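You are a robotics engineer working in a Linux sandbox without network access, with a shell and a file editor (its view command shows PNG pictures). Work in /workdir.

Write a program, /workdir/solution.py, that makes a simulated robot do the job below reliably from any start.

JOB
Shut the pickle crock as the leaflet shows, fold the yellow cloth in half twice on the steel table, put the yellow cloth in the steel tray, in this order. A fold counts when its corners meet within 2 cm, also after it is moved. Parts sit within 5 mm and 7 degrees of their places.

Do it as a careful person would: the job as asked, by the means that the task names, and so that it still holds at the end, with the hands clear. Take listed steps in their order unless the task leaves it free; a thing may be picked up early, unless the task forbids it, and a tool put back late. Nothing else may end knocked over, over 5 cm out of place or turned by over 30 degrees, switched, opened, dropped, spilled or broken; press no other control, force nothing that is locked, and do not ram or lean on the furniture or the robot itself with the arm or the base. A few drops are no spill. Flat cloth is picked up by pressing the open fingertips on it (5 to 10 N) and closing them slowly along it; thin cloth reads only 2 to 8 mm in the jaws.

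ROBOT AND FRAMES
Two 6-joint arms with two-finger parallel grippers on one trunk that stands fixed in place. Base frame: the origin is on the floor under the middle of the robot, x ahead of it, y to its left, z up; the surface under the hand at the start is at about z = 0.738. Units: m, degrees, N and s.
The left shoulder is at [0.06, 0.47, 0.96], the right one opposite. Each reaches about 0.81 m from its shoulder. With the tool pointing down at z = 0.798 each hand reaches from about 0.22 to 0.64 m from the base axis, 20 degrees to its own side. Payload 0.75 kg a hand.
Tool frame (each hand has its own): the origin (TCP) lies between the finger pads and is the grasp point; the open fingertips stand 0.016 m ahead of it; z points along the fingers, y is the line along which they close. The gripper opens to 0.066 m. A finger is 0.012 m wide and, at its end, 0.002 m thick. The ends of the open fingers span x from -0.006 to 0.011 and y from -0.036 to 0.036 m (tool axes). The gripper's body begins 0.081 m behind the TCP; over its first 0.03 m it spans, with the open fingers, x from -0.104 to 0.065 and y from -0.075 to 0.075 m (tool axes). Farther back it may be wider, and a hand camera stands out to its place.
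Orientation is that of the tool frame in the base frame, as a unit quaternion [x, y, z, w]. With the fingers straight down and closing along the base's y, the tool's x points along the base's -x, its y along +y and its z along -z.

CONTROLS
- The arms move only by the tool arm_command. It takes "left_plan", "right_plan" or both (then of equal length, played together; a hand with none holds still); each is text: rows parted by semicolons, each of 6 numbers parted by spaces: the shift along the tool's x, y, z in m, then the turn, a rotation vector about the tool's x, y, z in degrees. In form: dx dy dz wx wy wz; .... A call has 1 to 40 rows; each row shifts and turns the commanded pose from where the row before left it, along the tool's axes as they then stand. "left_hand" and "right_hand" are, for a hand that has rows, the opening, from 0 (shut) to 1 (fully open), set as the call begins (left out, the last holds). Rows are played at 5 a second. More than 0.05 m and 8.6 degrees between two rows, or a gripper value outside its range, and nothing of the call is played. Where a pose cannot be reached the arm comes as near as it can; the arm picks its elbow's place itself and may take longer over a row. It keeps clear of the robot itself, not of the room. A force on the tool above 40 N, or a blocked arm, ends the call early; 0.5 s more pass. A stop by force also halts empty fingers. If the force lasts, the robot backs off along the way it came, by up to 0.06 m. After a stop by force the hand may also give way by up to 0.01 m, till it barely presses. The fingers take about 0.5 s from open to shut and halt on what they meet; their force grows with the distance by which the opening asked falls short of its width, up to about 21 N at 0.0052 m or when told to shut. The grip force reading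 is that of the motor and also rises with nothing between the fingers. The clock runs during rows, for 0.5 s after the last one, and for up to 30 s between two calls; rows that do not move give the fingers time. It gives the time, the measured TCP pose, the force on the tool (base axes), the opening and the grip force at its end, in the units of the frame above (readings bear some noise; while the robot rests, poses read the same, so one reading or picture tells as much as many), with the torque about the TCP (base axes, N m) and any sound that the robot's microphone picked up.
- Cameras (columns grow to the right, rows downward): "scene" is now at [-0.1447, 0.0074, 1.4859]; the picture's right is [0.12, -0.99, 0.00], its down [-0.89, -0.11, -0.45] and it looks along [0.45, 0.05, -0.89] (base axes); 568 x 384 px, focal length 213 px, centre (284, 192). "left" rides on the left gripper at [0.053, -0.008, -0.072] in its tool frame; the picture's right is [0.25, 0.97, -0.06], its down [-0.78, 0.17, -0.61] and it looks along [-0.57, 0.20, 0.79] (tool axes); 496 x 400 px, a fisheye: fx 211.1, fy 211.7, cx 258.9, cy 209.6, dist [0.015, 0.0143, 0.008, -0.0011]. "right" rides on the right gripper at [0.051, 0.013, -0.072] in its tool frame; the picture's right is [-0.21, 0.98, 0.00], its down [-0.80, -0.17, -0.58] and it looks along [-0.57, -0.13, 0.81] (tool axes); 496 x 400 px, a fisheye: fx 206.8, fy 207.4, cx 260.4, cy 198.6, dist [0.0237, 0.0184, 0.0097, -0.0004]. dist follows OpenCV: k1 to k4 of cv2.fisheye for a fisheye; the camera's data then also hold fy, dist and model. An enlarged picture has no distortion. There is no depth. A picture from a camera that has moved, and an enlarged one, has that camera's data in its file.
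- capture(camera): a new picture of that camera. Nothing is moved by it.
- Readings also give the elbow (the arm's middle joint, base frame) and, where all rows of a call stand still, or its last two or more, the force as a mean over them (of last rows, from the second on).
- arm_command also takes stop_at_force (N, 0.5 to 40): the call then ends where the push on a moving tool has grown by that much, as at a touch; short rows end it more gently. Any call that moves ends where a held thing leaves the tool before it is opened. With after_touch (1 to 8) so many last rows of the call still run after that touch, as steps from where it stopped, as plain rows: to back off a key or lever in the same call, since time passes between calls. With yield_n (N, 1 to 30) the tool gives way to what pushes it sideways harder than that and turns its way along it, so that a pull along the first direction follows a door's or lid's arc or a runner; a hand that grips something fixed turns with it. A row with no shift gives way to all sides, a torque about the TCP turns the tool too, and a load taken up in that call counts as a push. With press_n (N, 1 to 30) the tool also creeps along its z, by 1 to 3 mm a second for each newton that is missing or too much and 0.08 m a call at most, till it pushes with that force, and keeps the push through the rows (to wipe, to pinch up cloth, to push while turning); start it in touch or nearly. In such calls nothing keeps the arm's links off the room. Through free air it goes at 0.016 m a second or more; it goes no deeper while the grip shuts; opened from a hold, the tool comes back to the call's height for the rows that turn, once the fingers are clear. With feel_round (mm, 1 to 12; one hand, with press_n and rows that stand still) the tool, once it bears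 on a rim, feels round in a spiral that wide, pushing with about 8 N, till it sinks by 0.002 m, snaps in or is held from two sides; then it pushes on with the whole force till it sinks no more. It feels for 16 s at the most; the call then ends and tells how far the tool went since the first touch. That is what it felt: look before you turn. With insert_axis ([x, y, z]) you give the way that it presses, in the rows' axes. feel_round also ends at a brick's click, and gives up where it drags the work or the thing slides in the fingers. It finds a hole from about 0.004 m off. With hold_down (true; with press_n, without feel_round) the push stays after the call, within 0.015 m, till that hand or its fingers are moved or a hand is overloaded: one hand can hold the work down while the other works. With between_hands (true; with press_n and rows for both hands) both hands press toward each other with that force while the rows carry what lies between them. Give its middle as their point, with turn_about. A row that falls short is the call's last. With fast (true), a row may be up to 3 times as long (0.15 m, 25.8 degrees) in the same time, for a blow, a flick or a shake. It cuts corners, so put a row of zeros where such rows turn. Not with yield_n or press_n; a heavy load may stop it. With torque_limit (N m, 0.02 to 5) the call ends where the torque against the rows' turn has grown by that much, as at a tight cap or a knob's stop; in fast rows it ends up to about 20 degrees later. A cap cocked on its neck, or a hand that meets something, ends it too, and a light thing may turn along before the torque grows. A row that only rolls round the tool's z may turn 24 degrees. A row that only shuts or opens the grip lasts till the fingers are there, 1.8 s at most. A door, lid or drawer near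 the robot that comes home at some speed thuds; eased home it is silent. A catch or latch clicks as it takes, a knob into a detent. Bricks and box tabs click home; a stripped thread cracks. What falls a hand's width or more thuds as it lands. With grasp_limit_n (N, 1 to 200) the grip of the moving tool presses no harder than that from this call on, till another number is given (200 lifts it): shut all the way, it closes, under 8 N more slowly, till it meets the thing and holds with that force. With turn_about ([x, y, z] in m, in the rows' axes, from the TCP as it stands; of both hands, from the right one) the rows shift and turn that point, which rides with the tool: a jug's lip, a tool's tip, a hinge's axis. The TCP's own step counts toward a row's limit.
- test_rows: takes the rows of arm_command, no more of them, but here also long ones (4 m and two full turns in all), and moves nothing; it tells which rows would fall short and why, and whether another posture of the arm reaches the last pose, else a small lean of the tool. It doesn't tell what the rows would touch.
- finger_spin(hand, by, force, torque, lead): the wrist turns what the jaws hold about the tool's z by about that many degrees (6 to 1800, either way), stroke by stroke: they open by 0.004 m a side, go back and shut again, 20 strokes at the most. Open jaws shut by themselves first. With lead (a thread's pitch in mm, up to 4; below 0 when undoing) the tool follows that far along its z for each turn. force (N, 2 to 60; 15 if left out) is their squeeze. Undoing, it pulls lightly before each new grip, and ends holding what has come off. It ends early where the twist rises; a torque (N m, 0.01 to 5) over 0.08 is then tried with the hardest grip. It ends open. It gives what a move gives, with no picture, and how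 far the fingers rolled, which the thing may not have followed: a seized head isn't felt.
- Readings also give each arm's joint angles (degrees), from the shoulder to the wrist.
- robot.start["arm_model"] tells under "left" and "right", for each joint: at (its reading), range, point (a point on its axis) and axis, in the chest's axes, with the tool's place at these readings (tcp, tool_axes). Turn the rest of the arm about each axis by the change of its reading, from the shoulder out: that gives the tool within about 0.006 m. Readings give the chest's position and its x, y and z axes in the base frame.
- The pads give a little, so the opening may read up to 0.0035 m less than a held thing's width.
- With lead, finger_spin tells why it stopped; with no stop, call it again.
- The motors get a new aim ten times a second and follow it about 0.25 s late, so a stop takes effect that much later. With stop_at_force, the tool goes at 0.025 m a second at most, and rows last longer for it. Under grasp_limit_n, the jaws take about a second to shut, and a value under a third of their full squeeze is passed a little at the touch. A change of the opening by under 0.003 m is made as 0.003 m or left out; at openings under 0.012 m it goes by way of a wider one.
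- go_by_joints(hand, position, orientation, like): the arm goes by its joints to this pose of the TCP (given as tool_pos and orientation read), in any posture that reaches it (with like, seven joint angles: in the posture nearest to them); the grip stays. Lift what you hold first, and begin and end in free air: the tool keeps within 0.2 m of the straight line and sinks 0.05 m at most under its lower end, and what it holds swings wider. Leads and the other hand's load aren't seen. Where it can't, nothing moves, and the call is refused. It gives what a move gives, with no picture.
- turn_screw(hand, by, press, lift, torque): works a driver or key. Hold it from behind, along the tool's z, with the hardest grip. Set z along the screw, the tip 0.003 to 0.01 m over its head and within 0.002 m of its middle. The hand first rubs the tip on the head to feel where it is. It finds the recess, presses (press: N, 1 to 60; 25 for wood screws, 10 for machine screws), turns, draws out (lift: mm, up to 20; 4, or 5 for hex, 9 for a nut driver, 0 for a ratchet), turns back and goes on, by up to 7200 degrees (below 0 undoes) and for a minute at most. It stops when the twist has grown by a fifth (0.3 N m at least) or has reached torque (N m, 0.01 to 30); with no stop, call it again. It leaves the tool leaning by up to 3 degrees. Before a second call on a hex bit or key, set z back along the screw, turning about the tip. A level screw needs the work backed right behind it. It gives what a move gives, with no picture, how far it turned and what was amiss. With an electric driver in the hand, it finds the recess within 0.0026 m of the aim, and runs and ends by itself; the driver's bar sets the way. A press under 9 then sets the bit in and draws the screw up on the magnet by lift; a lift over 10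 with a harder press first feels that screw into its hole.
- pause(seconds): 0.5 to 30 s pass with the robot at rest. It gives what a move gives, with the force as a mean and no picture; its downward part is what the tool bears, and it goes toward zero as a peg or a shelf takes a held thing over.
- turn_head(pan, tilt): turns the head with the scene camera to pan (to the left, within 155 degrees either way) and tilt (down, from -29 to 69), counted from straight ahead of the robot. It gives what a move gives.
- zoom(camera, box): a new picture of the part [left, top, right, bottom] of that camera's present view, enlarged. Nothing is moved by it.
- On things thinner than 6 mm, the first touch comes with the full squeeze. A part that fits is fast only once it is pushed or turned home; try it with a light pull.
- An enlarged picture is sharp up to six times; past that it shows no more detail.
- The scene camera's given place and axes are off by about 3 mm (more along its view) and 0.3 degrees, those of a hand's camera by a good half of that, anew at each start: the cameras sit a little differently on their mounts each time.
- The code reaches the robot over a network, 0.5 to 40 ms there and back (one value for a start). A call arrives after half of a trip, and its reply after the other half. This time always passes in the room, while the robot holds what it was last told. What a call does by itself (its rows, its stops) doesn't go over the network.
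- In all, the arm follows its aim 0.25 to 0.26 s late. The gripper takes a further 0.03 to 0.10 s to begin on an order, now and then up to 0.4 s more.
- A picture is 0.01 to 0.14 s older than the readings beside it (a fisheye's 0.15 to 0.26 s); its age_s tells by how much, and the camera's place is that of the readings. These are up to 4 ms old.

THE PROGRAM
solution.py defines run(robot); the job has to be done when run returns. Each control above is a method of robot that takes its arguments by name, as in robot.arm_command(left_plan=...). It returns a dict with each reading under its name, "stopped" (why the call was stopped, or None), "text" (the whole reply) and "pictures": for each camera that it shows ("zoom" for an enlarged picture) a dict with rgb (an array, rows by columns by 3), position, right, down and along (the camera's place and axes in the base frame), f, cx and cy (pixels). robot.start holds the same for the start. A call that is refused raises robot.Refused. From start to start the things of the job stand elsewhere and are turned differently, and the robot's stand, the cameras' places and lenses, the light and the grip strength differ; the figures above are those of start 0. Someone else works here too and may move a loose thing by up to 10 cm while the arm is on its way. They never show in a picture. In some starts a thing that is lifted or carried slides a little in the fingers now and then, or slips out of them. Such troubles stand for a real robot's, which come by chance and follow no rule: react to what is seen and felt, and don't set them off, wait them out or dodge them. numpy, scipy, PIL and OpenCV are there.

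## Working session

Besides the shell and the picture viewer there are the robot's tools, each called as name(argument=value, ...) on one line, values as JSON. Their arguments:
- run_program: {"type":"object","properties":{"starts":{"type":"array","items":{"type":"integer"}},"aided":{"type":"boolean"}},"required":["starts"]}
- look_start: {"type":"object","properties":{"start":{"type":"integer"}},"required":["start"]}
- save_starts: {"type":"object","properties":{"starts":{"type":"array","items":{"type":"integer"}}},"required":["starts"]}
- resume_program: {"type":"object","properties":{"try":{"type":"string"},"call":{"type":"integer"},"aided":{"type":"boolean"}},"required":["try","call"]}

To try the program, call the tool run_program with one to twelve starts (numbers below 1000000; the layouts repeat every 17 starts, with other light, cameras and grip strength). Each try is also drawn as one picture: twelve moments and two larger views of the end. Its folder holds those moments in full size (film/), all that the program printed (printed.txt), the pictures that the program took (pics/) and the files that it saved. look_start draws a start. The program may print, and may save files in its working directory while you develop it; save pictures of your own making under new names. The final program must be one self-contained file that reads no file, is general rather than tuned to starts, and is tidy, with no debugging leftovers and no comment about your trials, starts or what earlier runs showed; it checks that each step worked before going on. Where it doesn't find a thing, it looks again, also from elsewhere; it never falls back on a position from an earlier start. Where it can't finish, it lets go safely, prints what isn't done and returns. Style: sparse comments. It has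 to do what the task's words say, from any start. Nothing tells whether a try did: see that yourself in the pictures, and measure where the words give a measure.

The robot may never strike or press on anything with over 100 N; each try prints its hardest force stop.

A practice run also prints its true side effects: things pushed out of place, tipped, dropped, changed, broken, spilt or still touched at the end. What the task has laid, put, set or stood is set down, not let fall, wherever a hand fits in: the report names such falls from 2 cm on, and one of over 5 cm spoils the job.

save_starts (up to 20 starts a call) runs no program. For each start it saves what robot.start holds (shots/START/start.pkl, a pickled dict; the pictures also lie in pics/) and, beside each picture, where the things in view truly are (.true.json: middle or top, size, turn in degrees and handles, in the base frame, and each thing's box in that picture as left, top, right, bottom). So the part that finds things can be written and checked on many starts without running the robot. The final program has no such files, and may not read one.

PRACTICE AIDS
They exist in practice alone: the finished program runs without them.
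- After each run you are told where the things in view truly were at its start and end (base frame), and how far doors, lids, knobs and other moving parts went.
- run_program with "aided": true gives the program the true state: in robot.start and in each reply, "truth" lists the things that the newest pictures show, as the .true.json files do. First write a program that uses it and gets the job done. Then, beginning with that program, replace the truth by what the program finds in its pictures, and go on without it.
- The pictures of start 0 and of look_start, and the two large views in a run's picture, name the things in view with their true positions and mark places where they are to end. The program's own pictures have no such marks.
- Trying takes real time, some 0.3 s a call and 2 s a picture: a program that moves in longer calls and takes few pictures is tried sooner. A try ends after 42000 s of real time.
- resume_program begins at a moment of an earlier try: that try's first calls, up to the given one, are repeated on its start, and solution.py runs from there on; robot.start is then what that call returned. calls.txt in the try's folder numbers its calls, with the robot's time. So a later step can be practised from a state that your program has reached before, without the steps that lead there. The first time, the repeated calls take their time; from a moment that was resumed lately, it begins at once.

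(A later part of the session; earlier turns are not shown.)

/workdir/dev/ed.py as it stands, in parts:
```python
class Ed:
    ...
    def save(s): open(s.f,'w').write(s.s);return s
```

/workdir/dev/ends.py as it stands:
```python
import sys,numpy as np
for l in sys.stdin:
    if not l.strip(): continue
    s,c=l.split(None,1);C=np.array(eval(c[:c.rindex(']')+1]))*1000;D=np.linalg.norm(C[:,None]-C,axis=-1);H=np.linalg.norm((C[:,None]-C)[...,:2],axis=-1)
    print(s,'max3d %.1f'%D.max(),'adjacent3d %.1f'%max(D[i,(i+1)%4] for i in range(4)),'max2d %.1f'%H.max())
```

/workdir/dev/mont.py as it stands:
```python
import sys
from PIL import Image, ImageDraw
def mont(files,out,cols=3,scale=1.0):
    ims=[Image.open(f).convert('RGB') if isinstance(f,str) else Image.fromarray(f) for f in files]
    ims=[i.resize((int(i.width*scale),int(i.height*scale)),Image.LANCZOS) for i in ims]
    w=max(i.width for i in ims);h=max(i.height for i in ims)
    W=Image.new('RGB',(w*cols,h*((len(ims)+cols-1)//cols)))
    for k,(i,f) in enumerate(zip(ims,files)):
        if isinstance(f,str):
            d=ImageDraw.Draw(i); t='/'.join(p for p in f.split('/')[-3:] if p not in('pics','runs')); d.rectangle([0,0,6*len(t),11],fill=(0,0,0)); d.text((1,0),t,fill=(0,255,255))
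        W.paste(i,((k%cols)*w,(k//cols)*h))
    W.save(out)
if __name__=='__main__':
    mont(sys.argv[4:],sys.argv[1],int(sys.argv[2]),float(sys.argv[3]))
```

```bash
cd /workdir/dev; cat pm.py; python pm.py 6 0.42 141_start220 84 87 99 100 124 126 129 143 146 158 175 177 181 193 194 210 212 215 223 224 235 240 242 243
```

```text
import sys,glob
from mont import mont
# pm.py cols scale RUN_startS n n n  (picture file numbers)
F=[glob.glob(f'/workdir/runs/{sys.argv[3]}/pics/{int(n):03d}_*.png')[0] for n in sys.argv[4:]]
mont(F,'/workdir/v/a.png',int(sys.argv[1]),float(sys.argv[2]))
```

View /workdir/v/a.png

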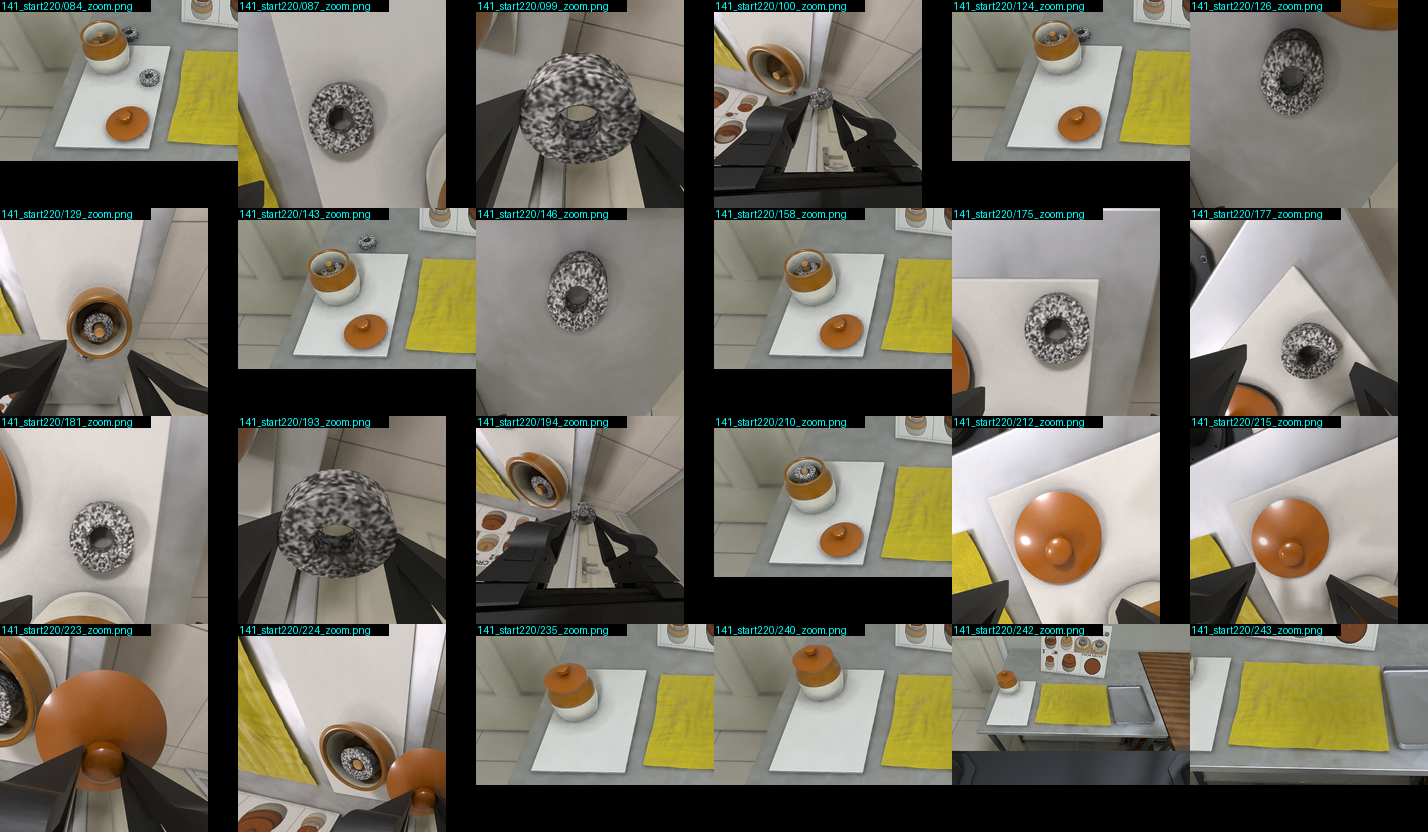

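run_program(starts=[223,224,225,226,227,228,229,230,231,232,233,234])

```text
start 223: the program ran to its end; ended at 694 s after 438 calls; force stops 0; side effects: none; picture: runs/142_start223/film.png
truly, at the start (base frame, m): wooden disc middle [0.351, 0.365, 0.764], turned -114.0 degrees; stone ring middle [0.422, 0.167, 0.752], turned -15.0 degrees; stone ring middle [0.685, 0.168, 0.744], turned 126.0 degrees; crock lid middle [0.323, 0.223, 0.764], turned -92.0 degrees; yellow cloth middle [0.417, -0.063, 0.739], its own corners [[0.287, 0.134, 0.737], [0.271, -0.264, 0.74], [0.393, -0.135, 0.738], [0.582, 0.124, 0.737]], 87% lying open; steel table top [0.57, -0.075, 0.736], turned -92.0 degrees; cloth tray top [0.421, -0.4, 0.74], turned -85.0 degrees; pickle crock middle [0.533, 0.304, 0.793], turned -92.0 degrees; crock work board middle [0.429, 0.266, 0.74], turned -92.0 degrees
truly, at the end (base frame, m): wooden disc middle [0.534, 0.303, 0.818], turned -114.0 degrees; stone ring middle [0.533, 0.302, 0.812], turned 5.0 degrees; stone ring middle [0.535, 0.304, 0.829], turned 122.0 degrees; crock lid middle [0.534, 0.303, 0.856], turned -68.0 degrees; yellow cloth middle [0.437, -0.411, 0.746], its own corners [[0.531, -0.342, 0.742], [0.531, -0.337, 0.752], [0.515, -0.335, 0.75], [0.532, -0.343, 0.741]], 25% lying open; steel table top [0.57, -0.075, 0.736], turned -92.0 degrees; cloth tray top [0.421, -0.4, 0.74], turned -85.0 degrees; steel tray middle [0.421, -0.4, 0.747], turned -85.0 degrees; pickle crock middle [0.533, 0.304, 0.793], turned -92.0 degrees; crock work board middle [0.429, 0.266, 0.74], turned -92.0 degrees
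truly, parts that move: light switch rocker turns from -7 (shut) to 7 (open) degrees: 7 at the start, 7 to 7 on the way, 7 at the end
Trying again: the fingers have missed the cloth

start 224: the program ran to its end; ended at 595 s after 396 calls; force stops 0; side effects: none; picture: runs/142_start224/film.png
truly, at the start (base frame, m): wooden disc middle [0.399, 0.475, 0.763], turned 176.0 degrees; stone ring middle [0.506, 0.306, 0.751], turned -91.0 degrees; stone ring middle [0.57, 0.29, 0.751], turned -165.0 degrees; crock lid middle [0.355, 0.323, 0.763], turned -85.0 degrees; yellow cloth middle [0.515, 0.042, 0.735], its own corners [[0.351, 0.224, 0.735], [0.387, -0.171, 0.739], [0.683, -0.141, 0.735], [0.644, 0.254, 0.736]], 100% lying open; steel table top [0.637, 0.058, 0.735], turned -85.0 degrees; cloth tray top [0.548, -0.275, 0.739], turned -81.0 degrees; crock work board middle [0.454, 0.379, 0.739], turned -85.0 degrees; pickle crock middle [0.553, 0.429, 0.792], turned -85.0 degrees; steel tray middle [0.548, -0.275, 0.746], turned -81.0 degrees
truly, at the end (base frame, m): wooden disc middle [0.554, 0.431, 0.817], turned 170.0 degrees; stone ring middle [0.554, 0.429, 0.811], turned -98.0 degrees; stone ring middle [0.555, 0.43, 0.828], turned -120.0 degrees; crock lid middle [0.554, 0.429, 0.855], turned -64.0 degrees; yellow cloth middle [0.551, -0.262, 0.744], its own corners [[0.634, -0.176, 0.741], [0.629, -0.176, 0.75], [0.624, -0.174, 0.752], [0.635, -0.177, 0.739]], 25% lying open; steel table top [0.637, 0.058, 0.735], turned -85.0 degrees; cloth tray top [0.548, -0.275, 0.739], turned -81.0 degrees; pickle crock middle [0.553, 0.429, 0.792], turned -86.0 degrees; crock work board middle [0.454, 0.379, 0.739], turned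 -85.0 degrees
Trying again: the stone ring has moved

start 225: the program ran to its end; ended at 573 s after 359 calls; force stops 0; side effects: none; picture: runs/142_start225/film.png
truly, at the start (base frame, m): wooden disc middle [0.449, 0.383, 0.765], turned -85.0 degrees; stone ring middle [0.465, 0.249, 0.753], turned 122.0 degrees; stone ring middle [0.652, 0.248, 0.751], turned 105.0 degrees; crock lid middle [0.379, 0.274, 0.765], turned -85.0 degrees; yellow cloth middle [0.555, -0.011, 0.737], its own corners [[0.394, 0.175, 0.737], [0.422, -0.221, 0.741], [0.719, -0.196, 0.737], [0.687, 0.2, 0.737]], 100% lying open; steel table top [0.664, 0.012, 0.736], turned -85.0 degrees; cloth tray top [0.581, -0.352, 0.74], turned -100.0 degrees; crock work board middle [0.478, 0.33, 0.74], turned -85.0 degrees; pickle crock middle [0.576, 0.382, 0.794], turned -85.0 degrees; steel tray middle [0.581, -0.352, 0.747], turned -100.0 degrees
truly, at the end (base frame, m): wooden disc middle [0.578, 0.383, 0.819], turned -110.0 degrees; stone ring middle [0.578, 0.381, 0.813], turned 141.0 degrees; stone ring middle [0.578, 0.382, 0.83], turned 80.0 degrees; crock lid middle [0.578, 0.382, 0.857], turned -62.0 degrees; yellow cloth middle [0.568, -0.35, 0.747], its own corners [[0.67, -0.298, 0.743], [0.675, -0.296, 0.743], [0.667, -0.297, 0.755], [0.673, -0.299, 0.741]], 25% lying open; steel table top [0.664, 0.012, 0.736], turned -85.0 degrees; cloth tray top [0.581, -0.352, 0.74], turned -100.0 degrees; pickle crock middle [0.577, 0.382, 0.794], turned -84.0 degrees; crock work board middle [0.478, 0.33, 0.74], turned -85.0 degrees; steel tray middle [0.581, -0.352, 0.747], turned -100.0 degrees
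Trying again: the wooden disc is not where it was

start 226: the program ran to its end; ended at 537 s after 338 calls; force stops 0; side effects: none; picture: runs/142_start226/film.png
truly, at the start (base frame, m): wooden disc middle [0.353, 0.369, 0.775], turned -75.0 degrees; stone ring middle [0.469, 0.216, 0.763], turned -86.0 degrees; stone ring middle [0.568, 0.213, 0.763], turned -21.0 degrees; crock lid middle [0.326, 0.231, 0.775], turned -86.0 degrees; yellow cloth middle [0.465, -0.062, 0.747], its own corners [[0.312, 0.13, 0.747], [0.324, -0.267, 0.751], [0.622, -0.254, 0.747], [0.606, 0.143, 0.748]], 100% lying open; steel table top [0.605, -0.038, 0.746], turned -86.0 degrees; cloth tray top [0.459, -0.4, 0.75], turned -92.0 degrees; crock work board middle [0.426, 0.285, 0.75], turned -86.0 degrees; pickle crock middle [0.526, 0.334, 0.804], turned -86.0 degrees; pickle crock leaflet middle [0.733, -0.114, 0.879], turned -83.0 degrees
truly, at the end (base frame, m): wooden disc middle [0.525, 0.334, 0.829], turned -72.0 degrees; stone ring middle [0.524, 0.333, 0.823], turned -129.0 degrees; stone ring middle [0.526, 0.334, 0.84], turned -116.0 degrees; crock lid middle [0.525, 0.334, 0.867], turned -59.0 degrees; yellow cloth middle [0.457, -0.407, 0.756], its own corners [[0.554, -0.339, 0.753], [0.553, -0.338, 0.762], [0.548, -0.338, 0.764], [0.553, -0.341, 0.751]], 25% lying open; steel table top [0.605, -0.038, 0.746], turned -86.0 degrees; cloth tray top [0.459, -0.4, 0.75], turned -92.0 degrees; steel tray middle [0.459, -0.4, 0.757], turned -92.0 degrees; pickle crock middle [0.526, 0.334, 0.804], turned -86.0 degrees; crock work board middle [0.426, 0.285, 0.75], turned -86.0 degrees

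start 227: the program ran to its end; ended at 550 s after 345 calls; force stops 0; side effects: none; picture: runs/142_start227/film.png
truly, at the start (base frame, m): wooden disc middle [0.354, 0.387, 0.771], turned -78.0 degrees; stone ring middle [0.524, 0.215, 0.76], turned -93.0 degrees; stone ring middle [0.597, 0.225, 0.76], turned -164.0 degrees; crock lid middle [0.369, 0.231, 0.772], turned -84.0 degrees; yellow cloth middle [0.543, -0.055, 0.744], its own corners [[0.38, 0.129, 0.744], [0.412, -0.267, 0.748], [0.709, -0.238, 0.744], [0.676, 0.15, 0.744]], 100% lying open; steel table top [0.655, -0.031, 0.743], turned -84.0 degrees; cloth tray top [0.577, -0.367, 0.747], turned -89.0 degrees; crock work board middle [0.468, 0.288, 0.747], turned -84.0 degrees; pickle crock middle [0.566, 0.339, 0.801], turned -84.0 degrees
truly, at the end (base frame, m): wooden disc middle [0.567, 0.341, 0.826], turned -76.0 degrees; stone ring middle [0.568, 0.34, 0.82], turned -139.0 degrees; stone ring middle [0.568, 0.34, 0.837], turned 140.0 degrees; crock lid middle [0.567, 0.34, 0.864], turned -60.0 degrees; yellow cloth middle [0.573, -0.362, 0.754], its own corners [[0.66, -0.292, 0.75], [0.674, -0.289, 0.756], [0.665, -0.288, 0.763], [0.66, -0.293, 0.748]], 25% lying open; steel table top [0.655, -0.031, 0.743], turned -84.0 degrees; cloth tray top [0.577, -0.367, 0.747], turned -89.0 degrees; pickle crock middle [0.566, 0.34, 0.801], turned -85.0 degrees; crock work board middle [0.468, 0.288, 0.747], turned -84.0 degrees; steel tray middle [0.577, -0.367, 0.754], turned -89.0 degrees
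Trying again: the stone ring has moved

start 228: the program ran to its end; ended at 499 s after 318 calls; force stops 0; side effects: none; picture: runs/142_start228/film.png
truly, at the start (base frame, m): wooden disc middle [0.34, 0.374, 0.763], turned -16.0 degrees; stone ring middle [0.484, 0.213, 0.751], turned -84.0 degrees; stone ring middle [0.572, 0.192, 0.751], turned -179.0 degrees; crock lid middle [0.357, 0.229, 0.763], turned -85.0 degrees; yellow cloth middle [0.496, -0.047, 0.736], its own corners [[0.332, 0.136, 0.736], [0.366, -0.259, 0.739], [0.663, -0.231, 0.736], [0.626, 0.165, 0.736]], 100% lying open; steel table top [0.641, -0.035, 0.735], turned -85.0 degrees; cloth tray top [0.502, -0.391, 0.739], turned -77.0 degrees; crock work board middle [0.456, 0.285, 0.739], turned -85.0 degrees; pickle crock middle [0.555, 0.336, 0.792], turned -85.0 degrees; steel tray middle [0.502, -0.391, 0.746], turned -77.0 degrees
truly, at the end (base frame, m): wooden disc middle [0.557, 0.336, 0.817], turned -12.0 degrees; stone ring middle [0.559, 0.336, 0.811], turned -7.0 degrees; stone ring middle [0.558, 0.335, 0.828], turned -150.0 degrees; crock lid middle [0.556, 0.335, 0.855], turned -61.0 degrees; yellow cloth middle [0.511, -0.393, 0.746], its own corners [[0.574, -0.299, 0.741], [0.589, -0.295, 0.75], [0.579, -0.306, 0.754], [0.575, -0.301, 0.74]], 25% lying open; steel table top [0.641, -0.035, 0.735], turned -85.0 degrees; cloth tray top [0.502, -0.391, 0.739], turned -77.0 degrees; steel tray middle [0.502, -0.391, 0.746], turned -77.0 degrees; pickle crock middle [0.555, 0.336, 0.792], turned -85.0 degrees; crock work board middle [0.456, 0.285, 0.739], turned -85.0 degrees

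start 229: the program ran to its end; ended at 554 s after 351 calls; force stops 0; side effects: none; picture: runs/142_start229/film.png
truly, at the start (base frame, m): wooden disc middle [0.459, 0.389, 0.765], turned -90.0 degrees; stone ring middle [0.471, 0.257, 0.752], turned 86.0 degrees; stone ring middle [0.642, 0.259, 0.752], turned 176.0 degrees; crock lid middle [0.379, 0.287, 0.764], turned -90.0 degrees; yellow cloth middle [0.495, -0.011, 0.737], its own corners [[0.352, 0.189, 0.737], [0.342, -0.207, 0.74], [0.64, -0.211, 0.737], [0.647, 0.186, 0.737]], 100% lying open; steel table top [0.638, -0.001, 0.736], turned -90.0 degrees; cloth tray top [0.502, -0.33, 0.74], turned -88.0 degrees; crock work board middle [0.483, 0.334, 0.74], turned -90.0 degrees; pickle crock middle [0.586, 0.376, 0.793], turned -90.0 degrees; steel tray middle [0.502, -0.33, 0.747], turned -88.0 degrees
truly, at the end (base frame, m): wooden disc middle [0.586, 0.375, 0.818], turned -89.0 degrees; stone ring middle [0.585, 0.375, 0.812], turned 103.0 degrees; stone ring middle [0.587, 0.376, 0.829], turned 137.0 degrees; crock lid middle [0.587, 0.377, 0.856], turned -70.0 degrees; yellow cloth middle [0.511, -0.336, 0.746], its own corners [[0.604, -0.265, 0.742], [0.602, -0.261, 0.748], [0.597, -0.258, 0.752], [0.605, -0.267, 0.741]], 25% lying open; steel table top [0.638, -0.001, 0.736], turned -90.0 degrees; cloth tray top [0.502, -0.33, 0.74], turned -88.0 degrees; crock work board middle [0.483, 0.334, 0.74], turned -90.0 degrees; pickle crock middle [0.586, 0.376, 0.793], turned -90.0 degrees; steel tray middle [0.502, -0.33, 0.747], turned -88.0 degrees
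Trying again: the stone ring has moved

start 230: the program ran to its end; ended at 600 s after 372 calls; force stops 0; side effects: none; picture: runs/142_start230/film.png
truly, at the start (base frame, m): wooden disc middle [0.426, 0.297, 0.767], turned -110.0 degrees; stone ring middle [0.441, 0.129, 0.755], turned -9.0 degrees; stone ring middle [0.627, 0.124, 0.751], turned 57.0 degrees; crock lid middle [0.338, 0.17, 0.767], turned -95.0 degrees; yellow cloth middle [0.425, -0.126, 0.739], its own corners [[0.296, 0.083, 0.739], [0.258, -0.312, 0.743], [0.555, -0.337, 0.739], [0.59, 0.059, 0.74]], 100% lying open; steel table top [0.569, -0.141, 0.738], turned -95.0 degrees; cloth tray top [0.423, -0.456, 0.742], turned -94.0 degrees; crock work board middle [0.446, 0.207, 0.742], turned -95.0 degrees; pickle crock middle [0.552, 0.239, 0.796], turned -95.0 degrees; steel tray middle [0.423, -0.456, 0.749], turned -94.0 degrees
truly, at the end (base frame, m): wooden disc middle [0.537, 0.238, 0.821], turned -102.0 degrees; stone ring middle [0.538, 0.238, 0.832], turned 29.0 degrees; crock lid middle [0.535, 0.239, 0.859], turned -72.0 degrees; yellow cloth middle [0.431, -0.463, 0.748], its own corners [[0.526, -0.394, 0.745], [0.53, -0.395, 0.752], [0.52, -0.403, 0.754], [0.526, -0.395, 0.743]], 23% lying open; steel table top [0.569, -0.141, 0.738], turned -95.0 degrees; cloth tray top [0.423, -0.456, 0.742], turned -94.0 degrees; steel tray middle [0.423, -0.456, 0.749], turned -94.0 degrees
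Trying again: the hand cannot get at the stone ring

start 231: the program ran to its end; ended at 562 s after 377 calls; force stops 0; side effects: none; picture: runs/142_start231/film.png
truly, at the start (base frame, m): wooden disc middle [0.352, 0.491, 0.768], turned -148.0 degrees; stone ring middle [0.457, 0.341, 0.756], turned -83.0 degrees; stone ring middle [0.591, 0.335, 0.755], turned -127.0 degrees; crock lid middle [0.313, 0.35, 0.768], turned -83.0 degrees; yellow cloth middle [0.447, 0.067, 0.74], its own corners [[0.281, 0.248, 0.74], [0.319, -0.146, 0.744], [0.615, -0.114, 0.74], [0.574, 0.281, 0.741]], 100% lying open; steel table top [0.603, 0.094, 0.74], turned -83.0 degrees; cloth tray top [0.457, -0.294, 0.743], turned -89.0 degrees; crock work board middle [0.411, 0.408, 0.743], turned -83.0 degrees; pickle crock middle [0.508, 0.462, 0.797], turned -83.0 degrees; steel tray middle [0.457, -0.294, 0.75], turned -89.0 degrees
truly, at the end (base frame, m): wooden disc middle [0.507, 0.463, 0.822], turned -153.0 degrees; stone ring middle [0.507, 0.462, 0.816], turned -110.0 degrees; stone ring middle [0.508, 0.463, 0.833], turned -143.0 degrees; crock lid middle [0.508, 0.461, 0.86], turned -59.0 degrees; yellow cloth middle [0.433, -0.29, 0.749], its own corners [[0.52, -0.217, 0.746], [0.525, -0.219, 0.751], [0.52, -0.217, 0.75], [0.521, -0.218, 0.744]], 23% lying open; steel table top [0.603, 0.094, 0.74], turned -83.0 degrees; cloth tray top [0.457, -0.294, 0.743], turned -89.0 degrees; pickle crock middle [0.508, 0.462, 0.797], turned -84.0 degrees; crock work board middle [0.411, 0.408, 0.743], turned -83.0 degrees; steel tray middle [0.457, -0.294, 0.75], turned -89.0 degrees

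start 232: the program ran to its end; ended at 568 s after 362 calls; force stops 0; side effects: none; picture: runs/142_start232/film.png
truly, at the start (base frame, m): wooden disc middle [0.419, 0.402, 0.776], turned -52.0 degrees; stone ring middle [0.464, 0.201, 0.764], turned -52.0 degrees; stone ring middle [0.698, 0.21, 0.756], turned 47.0 degrees; crock lid middle [0.37, 0.258, 0.776], turned -94.0 degrees; yellow cloth middle [0.448, -0.043, 0.749], its own corners [[0.315, 0.163, 0.749], [0.285, -0.232, 0.752], [0.582, -0.251, 0.749], [0.609, 0.146, 0.749]], 100% lying open; steel table top [0.607, -0.048, 0.748], turned -94.0 degrees; cloth tray top [0.466, -0.378, 0.752], turned -105.0 degrees; crock work board middle [0.477, 0.297, 0.752], turned -94.0 degrees; pickle crock middle [0.583, 0.332, 0.805], turned -94.0 degrees
truly, at the end (base frame, m): wooden disc middle [0.584, 0.332, 0.83], turned -56.0 degrees; stone ring middle [0.583, 0.333, 0.824], turned -30.0 degrees; stone ring middle [0.585, 0.331, 0.841], turned 49.0 degrees; crock lid middle [0.583, 0.332, 0.868], turned -72.0 degrees; yellow cloth middle [0.463, -0.383, 0.757], its own corners [[0.57, -0.338, 0.754], [0.574, -0.336, 0.762], [0.564, -0.334, 0.763], [0.571, -0.339, 0.753]], 24% lying open; steel table top [0.607, -0.048, 0.748], turned -94.0 degrees; cloth tray top [0.466, -0.378, 0.752], turned -105.0 degrees; steel tray middle [0.466, -0.378, 0.759], turned -105.0 degrees; crock work board middle [0.477, 0.297, 0.752], turned -94.0 degrees; pickle crock middle [0.583, 0.332, 0.805], turned -94.0 degrees
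Trying again: stopped in row 4 (left hand): the held thing left the tool; the commanded pose is now the measured one
Trying again: stopped in row 5 (left hand): the held thing left the tool; the commanded pose is now the measured one

start 233: the program ran to its end; ended at 622 s after 401 calls; force stops 0; side effects: none; picture: runs/142_start233/film.png
truly, at the start (base frame, m): wooden disc middle [0.475, 0.447, 0.778], turned -96.0 degrees; stone ring middle [0.501, 0.3, 0.766], turned -44.0 degrees; stone ring middle [0.732, 0.301, 0.758], turned 173.0 degrees; crock lid middle [0.385, 0.355, 0.778], turned -96.0 degrees; yellow cloth middle [0.446, 0.055, 0.75], its own corners [[0.313, 0.261, 0.75], [0.285, -0.135, 0.754], [0.582, -0.153, 0.75], [0.607, 0.244, 0.751]], 100% lying open; steel table top [0.61, 0.04, 0.75], turned -96.0 degrees; cloth tray top [0.449, -0.284, 0.754], turned -106.0 degrees; crock work board middle [0.493, 0.39, 0.754], turned -96.0 degrees; steel tray middle [0.449, -0.284, 0.761], turned -106.0 degrees; pickle crock middle [0.6, 0.421, 0.807], turned -96.0 degrees
truly, at the end (base frame, m): wooden disc middle [0.601, 0.42, 0.832], turned -98.0 degrees; stone ring middle [0.601, 0.422, 0.826], turned -28.0 degrees; stone ring middle [0.6, 0.421, 0.843], turned 99.0 degrees; crock lid middle [0.6, 0.42, 0.87], turned -81.0 degrees; yellow cloth middle [0.445, -0.289, 0.761], its own corners [[0.552, -0.248, 0.755], [0.559, -0.247, 0.764], [0.548, -0.244, 0.763], [0.553, -0.251, 0.754]], 25% lying open; steel table top [0.61, 0.04, 0.75], turned -96.0 degrees; cloth tray top [0.449, -0.284, 0.754], turned -106.0 degrees; crock work board middle [0.493, 0.39, 0.754], turned -96.0 degrees; pickle crock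 middle [0.6, 0.421, 0.807], turned -96.0 degrees; steel tray middle [0.449, -0.284, 0.761], turned -106.0 degrees

start 234: the program ran to its end; ended at 511 s after 325 calls; force stops 0; side effects: none; picture: runs/142_start234/film.png
truly, at the start (base frame, m): wooden disc middle [0.327, 0.364, 0.776], turned 174.0 degrees; stone ring middle [0.47, 0.175, 0.764], turned 171.0 degrees; stone ring middle [0.6, 0.15, 0.756], turned -88.0 degrees; crock lid middle [0.292, 0.224, 0.776], turned -88.0 degrees; yellow cloth middle [0.404, -0.069, 0.748], its own corners [[0.25, 0.122, 0.748], [0.263, -0.275, 0.752], [0.561, -0.261, 0.748], [0.544, 0.136, 0.748]], 100% lying open; steel table top [0.562, -0.053, 0.747], turned -88.0 degrees; cloth tray top [0.453, -0.405, 0.751], turned -96.0 degrees; pickle crock middle [0.495, 0.321, 0.805], turned -88.0 degrees; crock work board middle [0.394, 0.275, 0.751], turned -88.0 degrees; steel tray middle [0.453, -0.405, 0.758], turned -96.0 degrees
truly, at the end (base frame, m): wooden disc middle [0.494, 0.321, 0.83], turned 170.0 degrees; stone ring middle [0.495, 0.321, 0.824], turned -156.0 degrees; stone ring middle [0.495, 0.322, 0.841], turned -77.0 degrees; crock lid middle [0.494, 0.321, 0.868], turned -64.0 degrees; yellow cloth middle [0.467, -0.409, 0.758], its own corners [[0.563, -0.344, 0.754], [0.563, -0.341, 0.758], [0.557, -0.34, 0.76], [0.563, -0.345, 0.752]], 23% lying open; steel table top [0.562, -0.053, 0.747], turned -88.0 degrees; cloth tray top [0.453, -0.405, 0.751], turned -96.0 degrees; steel tray middle [0.453, -0.405, 0.758], turned -96.0 degrees; pickle crock middle [0.495, 0.321, 0.805], turned -88.0 degrees; crock work board middle [0.394, 0.275, 0.751], turned -88.0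 degrees
Trying again: stopped in row 5 (left hand): the held thing left the tool; the commanded pose is now the measured one
```

```bash
cd /workdir/dev && cat > ends_142.txt <<'EOF'
223 [[0.531, -0.342, 0.742], [0.531, -0.337, 0.752], [0.515, -0.335, 0.75], [0.532, -0.343, 0.741]] 5
224 [[0.634, -0.176, 0.741], [0.629, -0.176, 0.75], [0.624, -0.174, 0.752], [0.635, -0.177, 0.739]] 9
225 [[0.67, -0.298, 0.743], [0.675, -0.296, 0.743], [0.667, -0.297, 0.755], [0.673, -0.299, 0.741]] -10
226 [[0.554, -0.339, 0.753], [0.553, -0.338, 0.762], [0.548, -0.338, 0.764], [0.553, -0.341, 0.751]] -2
227 [[0.66, -0.292, 0.75], [0.674, -0.289, 0.756], [0.665, -0.288, 0.763], [0.66, -0.293, 0.748]] 1
228 [[0.574, -0.299, 0.741], [0.589, -0.295, 0.75], [0.579, -0.306, 0.754], [0.575, -0.301, 0.74]] 13
229 [[0.604, -0.265, 0.742], [0.602, -0.261, 0.748], [0.597, -0.258, 0.752], [0.605, -0.267, 0.741]] 2
230 [[0.526, -0.394, 0.745], [0.53, -0.395, 0.752], [0.52, -0.403, 0.754], [0.526, -0.395, 0.743]] -4
231 [[0.52, -0.217, 0.746], [0.525, -0.219, 0.751], [0.52, -0.217, 0.75], [0.521, -0.218, 0.744]] 1
232 [[0.57, -0.338, 0.754], [0.574, -0.336, 0.762], [0.564, -0.334, 0.763], [0.571, -0.339, 0.753]] -15
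233 [[0.552, -0.248, 0.755], [0.559, -0.247, 0.764], [0.548, -0.244, 0.763], [0.553, -0.251, 0.754]] -16
234 [[0.563, -0.344, 0.754], [0.563, -0.341, 0.758], [0.557, -0.34, 0.76], [0.563, -0.345, 0.752]] -6
EOF
python ends.py < ends_142.txt
python - <<'EOF'
from PIL import Image
import glob
F=sorted(glob.glob('/workdir/runs/142_start227/film/*'))
print(F)
EOF
```

```text
223 max3d 20.8 adjacent3d 20.8 max2d 18.8
224 max3d 17.3 adjacent3d 17.3 max2d 11.4
225 max3d 15.4 adjacent3d 15.4 max2d 8.1
226 max3d 14.2 adjacent3d 14.2 max2d 6.1
227 max3d 16.6 adjacent3d 16.6 max2d 14.6
228 max3d 18.2 adjacent3d 17.9 max2d 15.5
229 max3d 16.3 adjacent3d 16.3 max2d 12.0
230 max3d 14.9 adjacent3d 14.9 max2d 12.8
231 max3d 8.1 adjacent3d 7.3 max2d 5.4
232 max3d 13.2 adjacent3d 13.2 max2d 10.2
233 max3d 12.4 adjacent3d 12.4 max2d 11.4
234 max3d 11.2 adjacent3d 11.2 max2d 7.8
['/workdir/runs/142_start227/film/00_0s.png', '/workdir/runs/142_start227/film/01_19s.png', '/workdir/runs/142_start227/film/02_46s.png', '/workdir/runs/142_start227/film/03_80s.png', '/workdir/runs/142_start227/film/04_105s.png', '/workdir/runs/142_start227/film/05_133s.png', '/workdir/runs/142_start227/film/06_169s.png', '/workdir/runs/142_start227/film/07_212s.png', '/workdir/runs/142_start227/film/08_263s.png', '/workdir/runs/142_start227/film/09_375s.png', '/workdir/runs/142_start227/film/10_464s.png', '/workdir/runs/142_start227/film/11_550s.png']
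```

View /workdir/runs/142_start227/film.png

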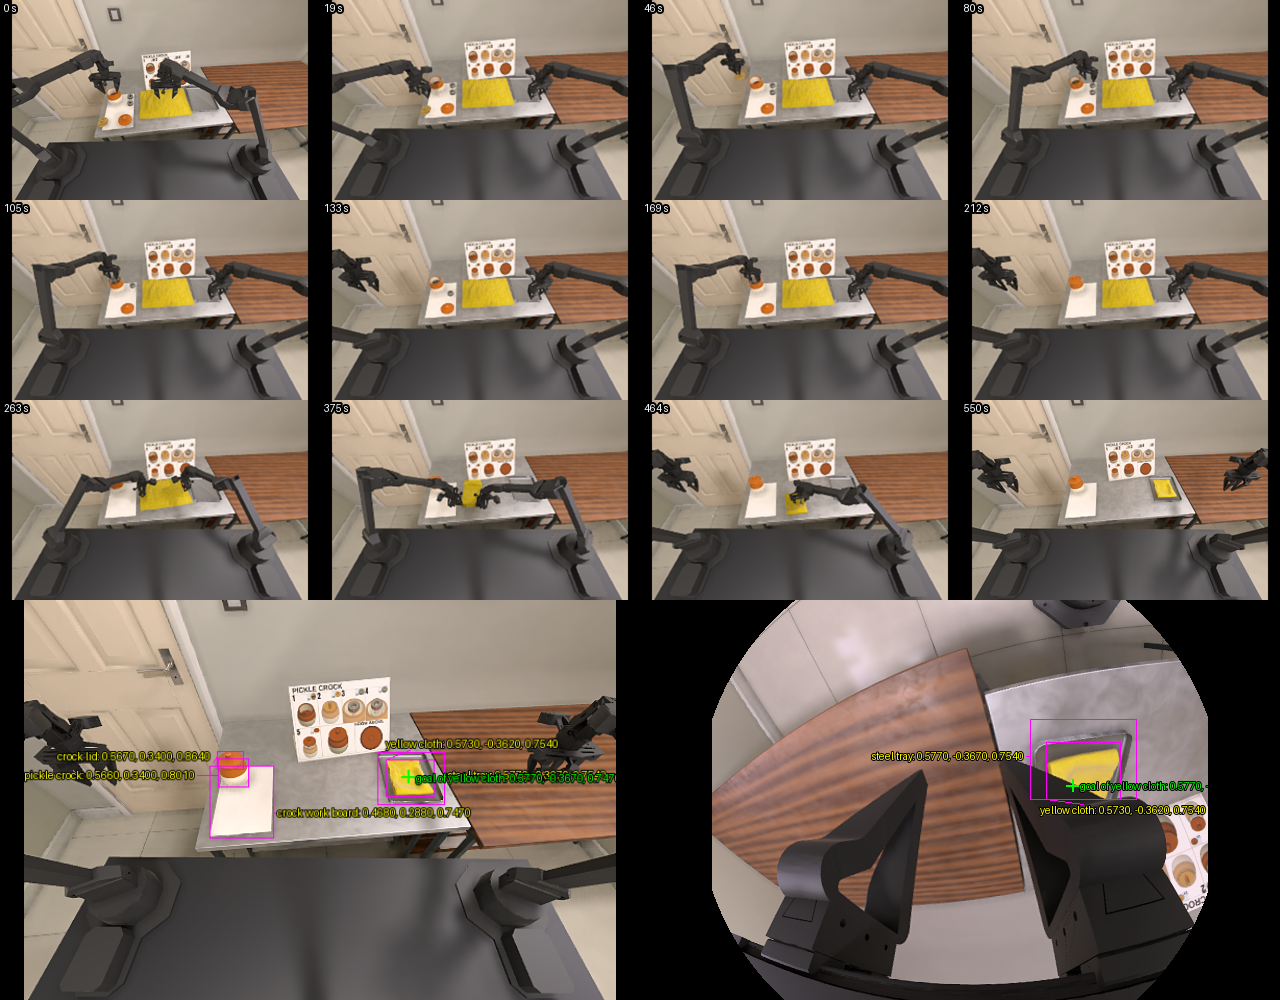

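```bash
cd /workdir
cd /workdir/dev && python - <<'EOF'
from PIL import Image, ImageDraw
import glob
D=sorted(glob.glob('/workdir/runs/141_start*'))+sorted(glob.glob('/workdir/runs/142_start*'))
W,H=330,220
M=Image.new('RGB',(W*5,H*5))
for i,d in enumerate(D):
    im=Image.open(sorted(glob.glob(d+'/film/*'))[-1]).convert('RGB')
    s=im.width/568
    im=im.crop([int(v*s) for v in (130,40,460,260)]).resize((W,H))
    ImageDraw.Draw(im).text((3,3),d[-3:],fill=(255,0,0))
    M.paste(im,(i%5*W,i//5*H))
M.save('/workdir/v/ends24.png')
EOF
for s in 232 234; do echo == $s; grep -n -i "left the tool" /workdir/runs/142_start$s/calls.txt | cut -c1-200; head -5 /workdir/runs/142_start$s/calls.txt | cut -c1-160; ls /workdir/runs/142_start$s/pics | grep png | tr '\n' ' '; echo; done
```

```text
== 232
1 3.6 s arm_command
2 4.7 s turn_head
3 5.7 s pause
4 5.7 s capture
5 5.7 s zoom
000_left.png 000_right.png 000_scene.png 005_scene.png 006_zoom.png 007_zoom.png 008_zoom.png 010_left.png 011_right.png 014_left.png 015_right.png 017_left.png 018_right.png 020_left.png 021_right.png 024_left.png 025_right.png 027_zoom.png 030_zoom.png 032_zoom.png 043_zoom.png 044_zoom.png 069_zoom.png 072_zoom.png 074_zoom.png 085_zoom.png 086_zoom.png 101_zoom.png 103_zoom.png 106_zoom.png 117_zoom.png 130_zoom.png 133_zoom.png 141_zoom.png 142_zoom.png 160_zoom.png 162_zoom.png 165_zoom.png 178_zoom.png 180_zoom.png 183_zoom.png 195_zoom.png 197_zoom.png 199_zoom.png 208_zoom.png 209_zoom.png 221_zoom.png 224_zoom.png 225_zoom.png 254_zoom.png 255_zoom.png 271_zoom.png 272_zoom.png 276_zoom.png 277_zoom.png 301_zoom.png 303_zoom.png 306_zoom.png 308_zoom.png 318_zoom.png 319_zoom.png 336_zoom.png 337_zoom.png 351_zoom.png 352_zoom.png 354_zoom.png 355_zoom.png 356_zoom.png 357_zoom.png 368_zoom.png 369_zoom.png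 370_zoom.png 371_zoom.png 374_zoom.png 399_zoom.png 406_zoom.png 407_zoom.png 408_zoom.png 409_zoom.png 
== 234
1 3.4 s arm_command
2 4.6 s turn_head
3 5.6 s pause
4 5.6 s capture
5 5.7 s zoom
000_left.png 000_right.png 000_scene.png 005_scene.png 006_zoom.png 007_zoom.png 008_zoom.png 010_left.png 011_right.png 014_left.png 015_right.png 017_left.png 018_right.png 020_left.png 021_right.png 024_left.png 025_right.png 027_zoom.png 030_zoom.png 033_zoom.png 044_zoom.png 045_zoom.png 069_zoom.png 072_zoom.png 074_zoom.png 085_zoom.png 086_zoom.png 102_zoom.png 105_zoom.png 107_zoom.png 117_zoom.png 118_zoom.png 131_zoom.png 133_zoom.png 135_zoom.png 146_zoom.png 148_zoom.png 151_zoom.png 160_zoom.png 161_zoom.png 173_zoom.png 175_zoom.png 176_zoom.png 209_zoom.png 210_zoom.png 228_zoom.png 229_zoom.png 232_zoom.png 233_zoom.png 256_zoom.png 258_zoom.png 260_zoom.png 263_zoom.png 273_zoom.png 274_zoom.png 290_zoom.png 291_zoom.png 307_zoom.png 308_zoom.png 310_zoom.png 311_zoom.png 312_zoom.png 313_zoom.png 330_zoom.png 331_zoom.png 332_zoom.png 333_zoom.png 336_zoom.png 360_zoom.png 367_zoom.png 368_zoom.png 369_zoom.png 370_zoom.png 
```

View /workdir/v/ends24.png

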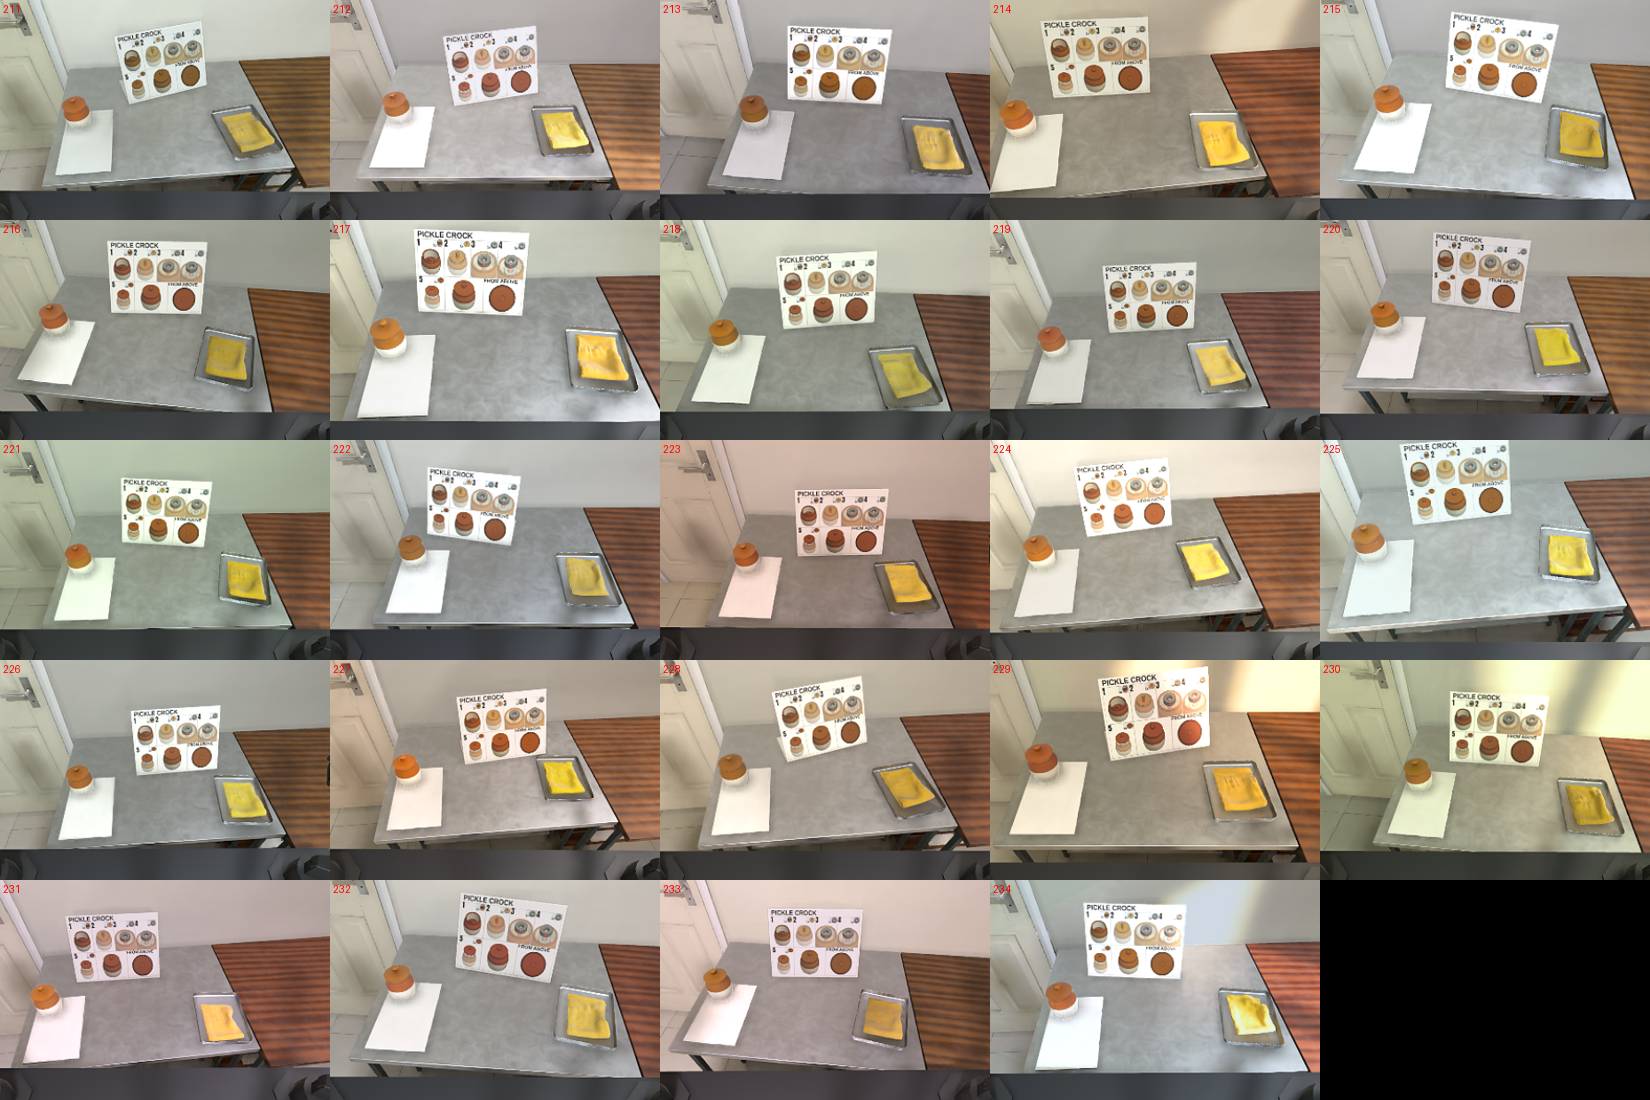

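```bash
cd /workdir; cmp solution.py runs/142_start234/solution.py && echo same; grep -nE "dbg|spy|truth|open\(|pickle\.|np\.(load|save)|imwrite|imread|sleep|_G\b" solution.py; echo ---; grep -nE "^import|^from" solution.py; echo ---; grep -n "#" solution.py; echo ---; grep -n "print(" solution.py; head -12 solution.py
cd dev; python - <<'EOF'
import glob
from mont import mont
F=[glob.glob(f'/workdir/runs/142_start{s}/pics/{n:03d}_*.png')[0] for s,ns in ((232,(101,106,117,130,133,160,165,178,180,195)),(234,(131,135,146,148,173)),) for n in ns]
mont(F,'/workdir/v/a.png',5,0.42)
EOF
```

```text
same
---
2:from dataclasses import dataclass
3:from functools import cached_property
4:from itertools import cycle, product
6:import cv2
7:import numpy as np
8:from scipy import ndimage as ndi
9:from scipy.optimize import least_squares
10:from scipy.spatial.transform import Rotation as Rot
---
16:# Arm and gripper (m)
42:# ---------------------------------------------------------------- geometry
97:# ---------------------------------------------------------------- motion
260:# ---------------------------------------------------------------- pictures
469:# ---------------------------------------------------------------- the table
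590:        # The unknowns: fourteen for each arm, three for the scene camera's shift, one for its turn.
625:# ---------------------------------------------------------------- the crock's parts
677:    # The crock's inner wall looks more or less warm itself, depending on the light.
697:# ---------------------------------------------------------------- shutting the crock
973:# ---------------------------------------------------------------- the cloth
1279:            # A side that was turned back lies in wrinkles, so its middle is measured from its smooth end.
1455:# ---------------------------------------------------------------- the job
---
38:            print(f"Trying again: {setback}")
1471:        print(f"Stopped: {trouble}. Not done: {', '.join(undone)}.")
1476:                print(f"The hands may not be clear: {trouble}.")
"""Shuts the pickle crock, folds the yellow cloth twice and lays it in the steel tray."""
from dataclasses import dataclass
from functools import cached_property
from itertools import cycle, product

import cv2
import numpy as np
from scipy import ndimage as ndi
from scipy.optimize import least_squares
from scipy.spatial.transform import Rotation as Rot

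UP = np.array([0.0, 0.0, 1.0])
```

View /workdir/v/a.png

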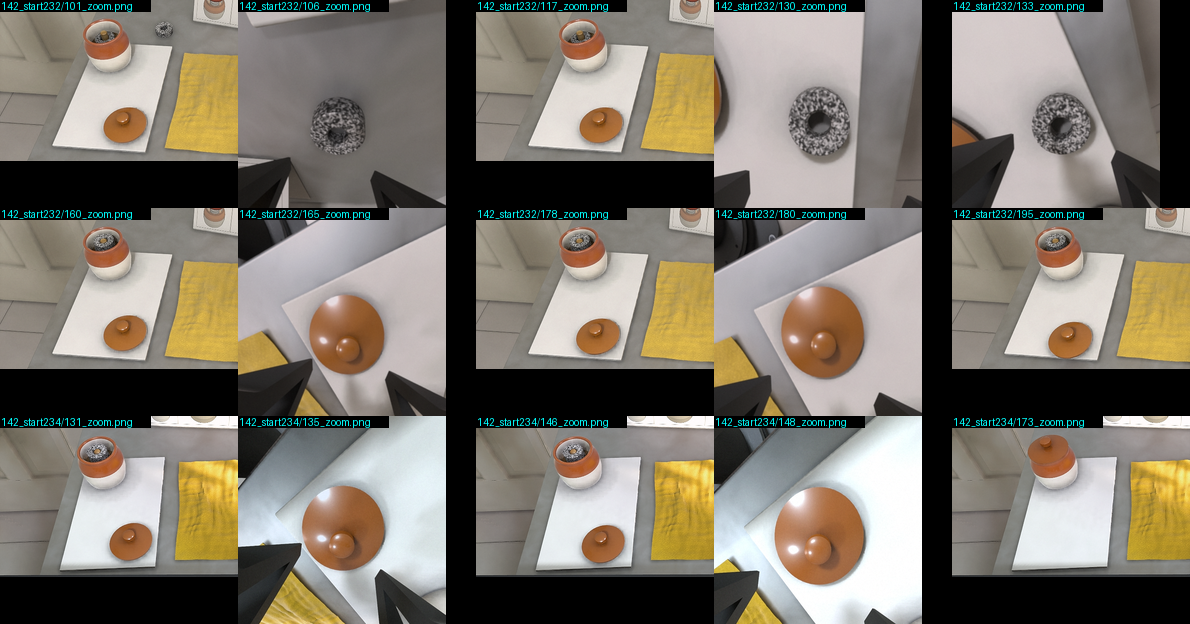

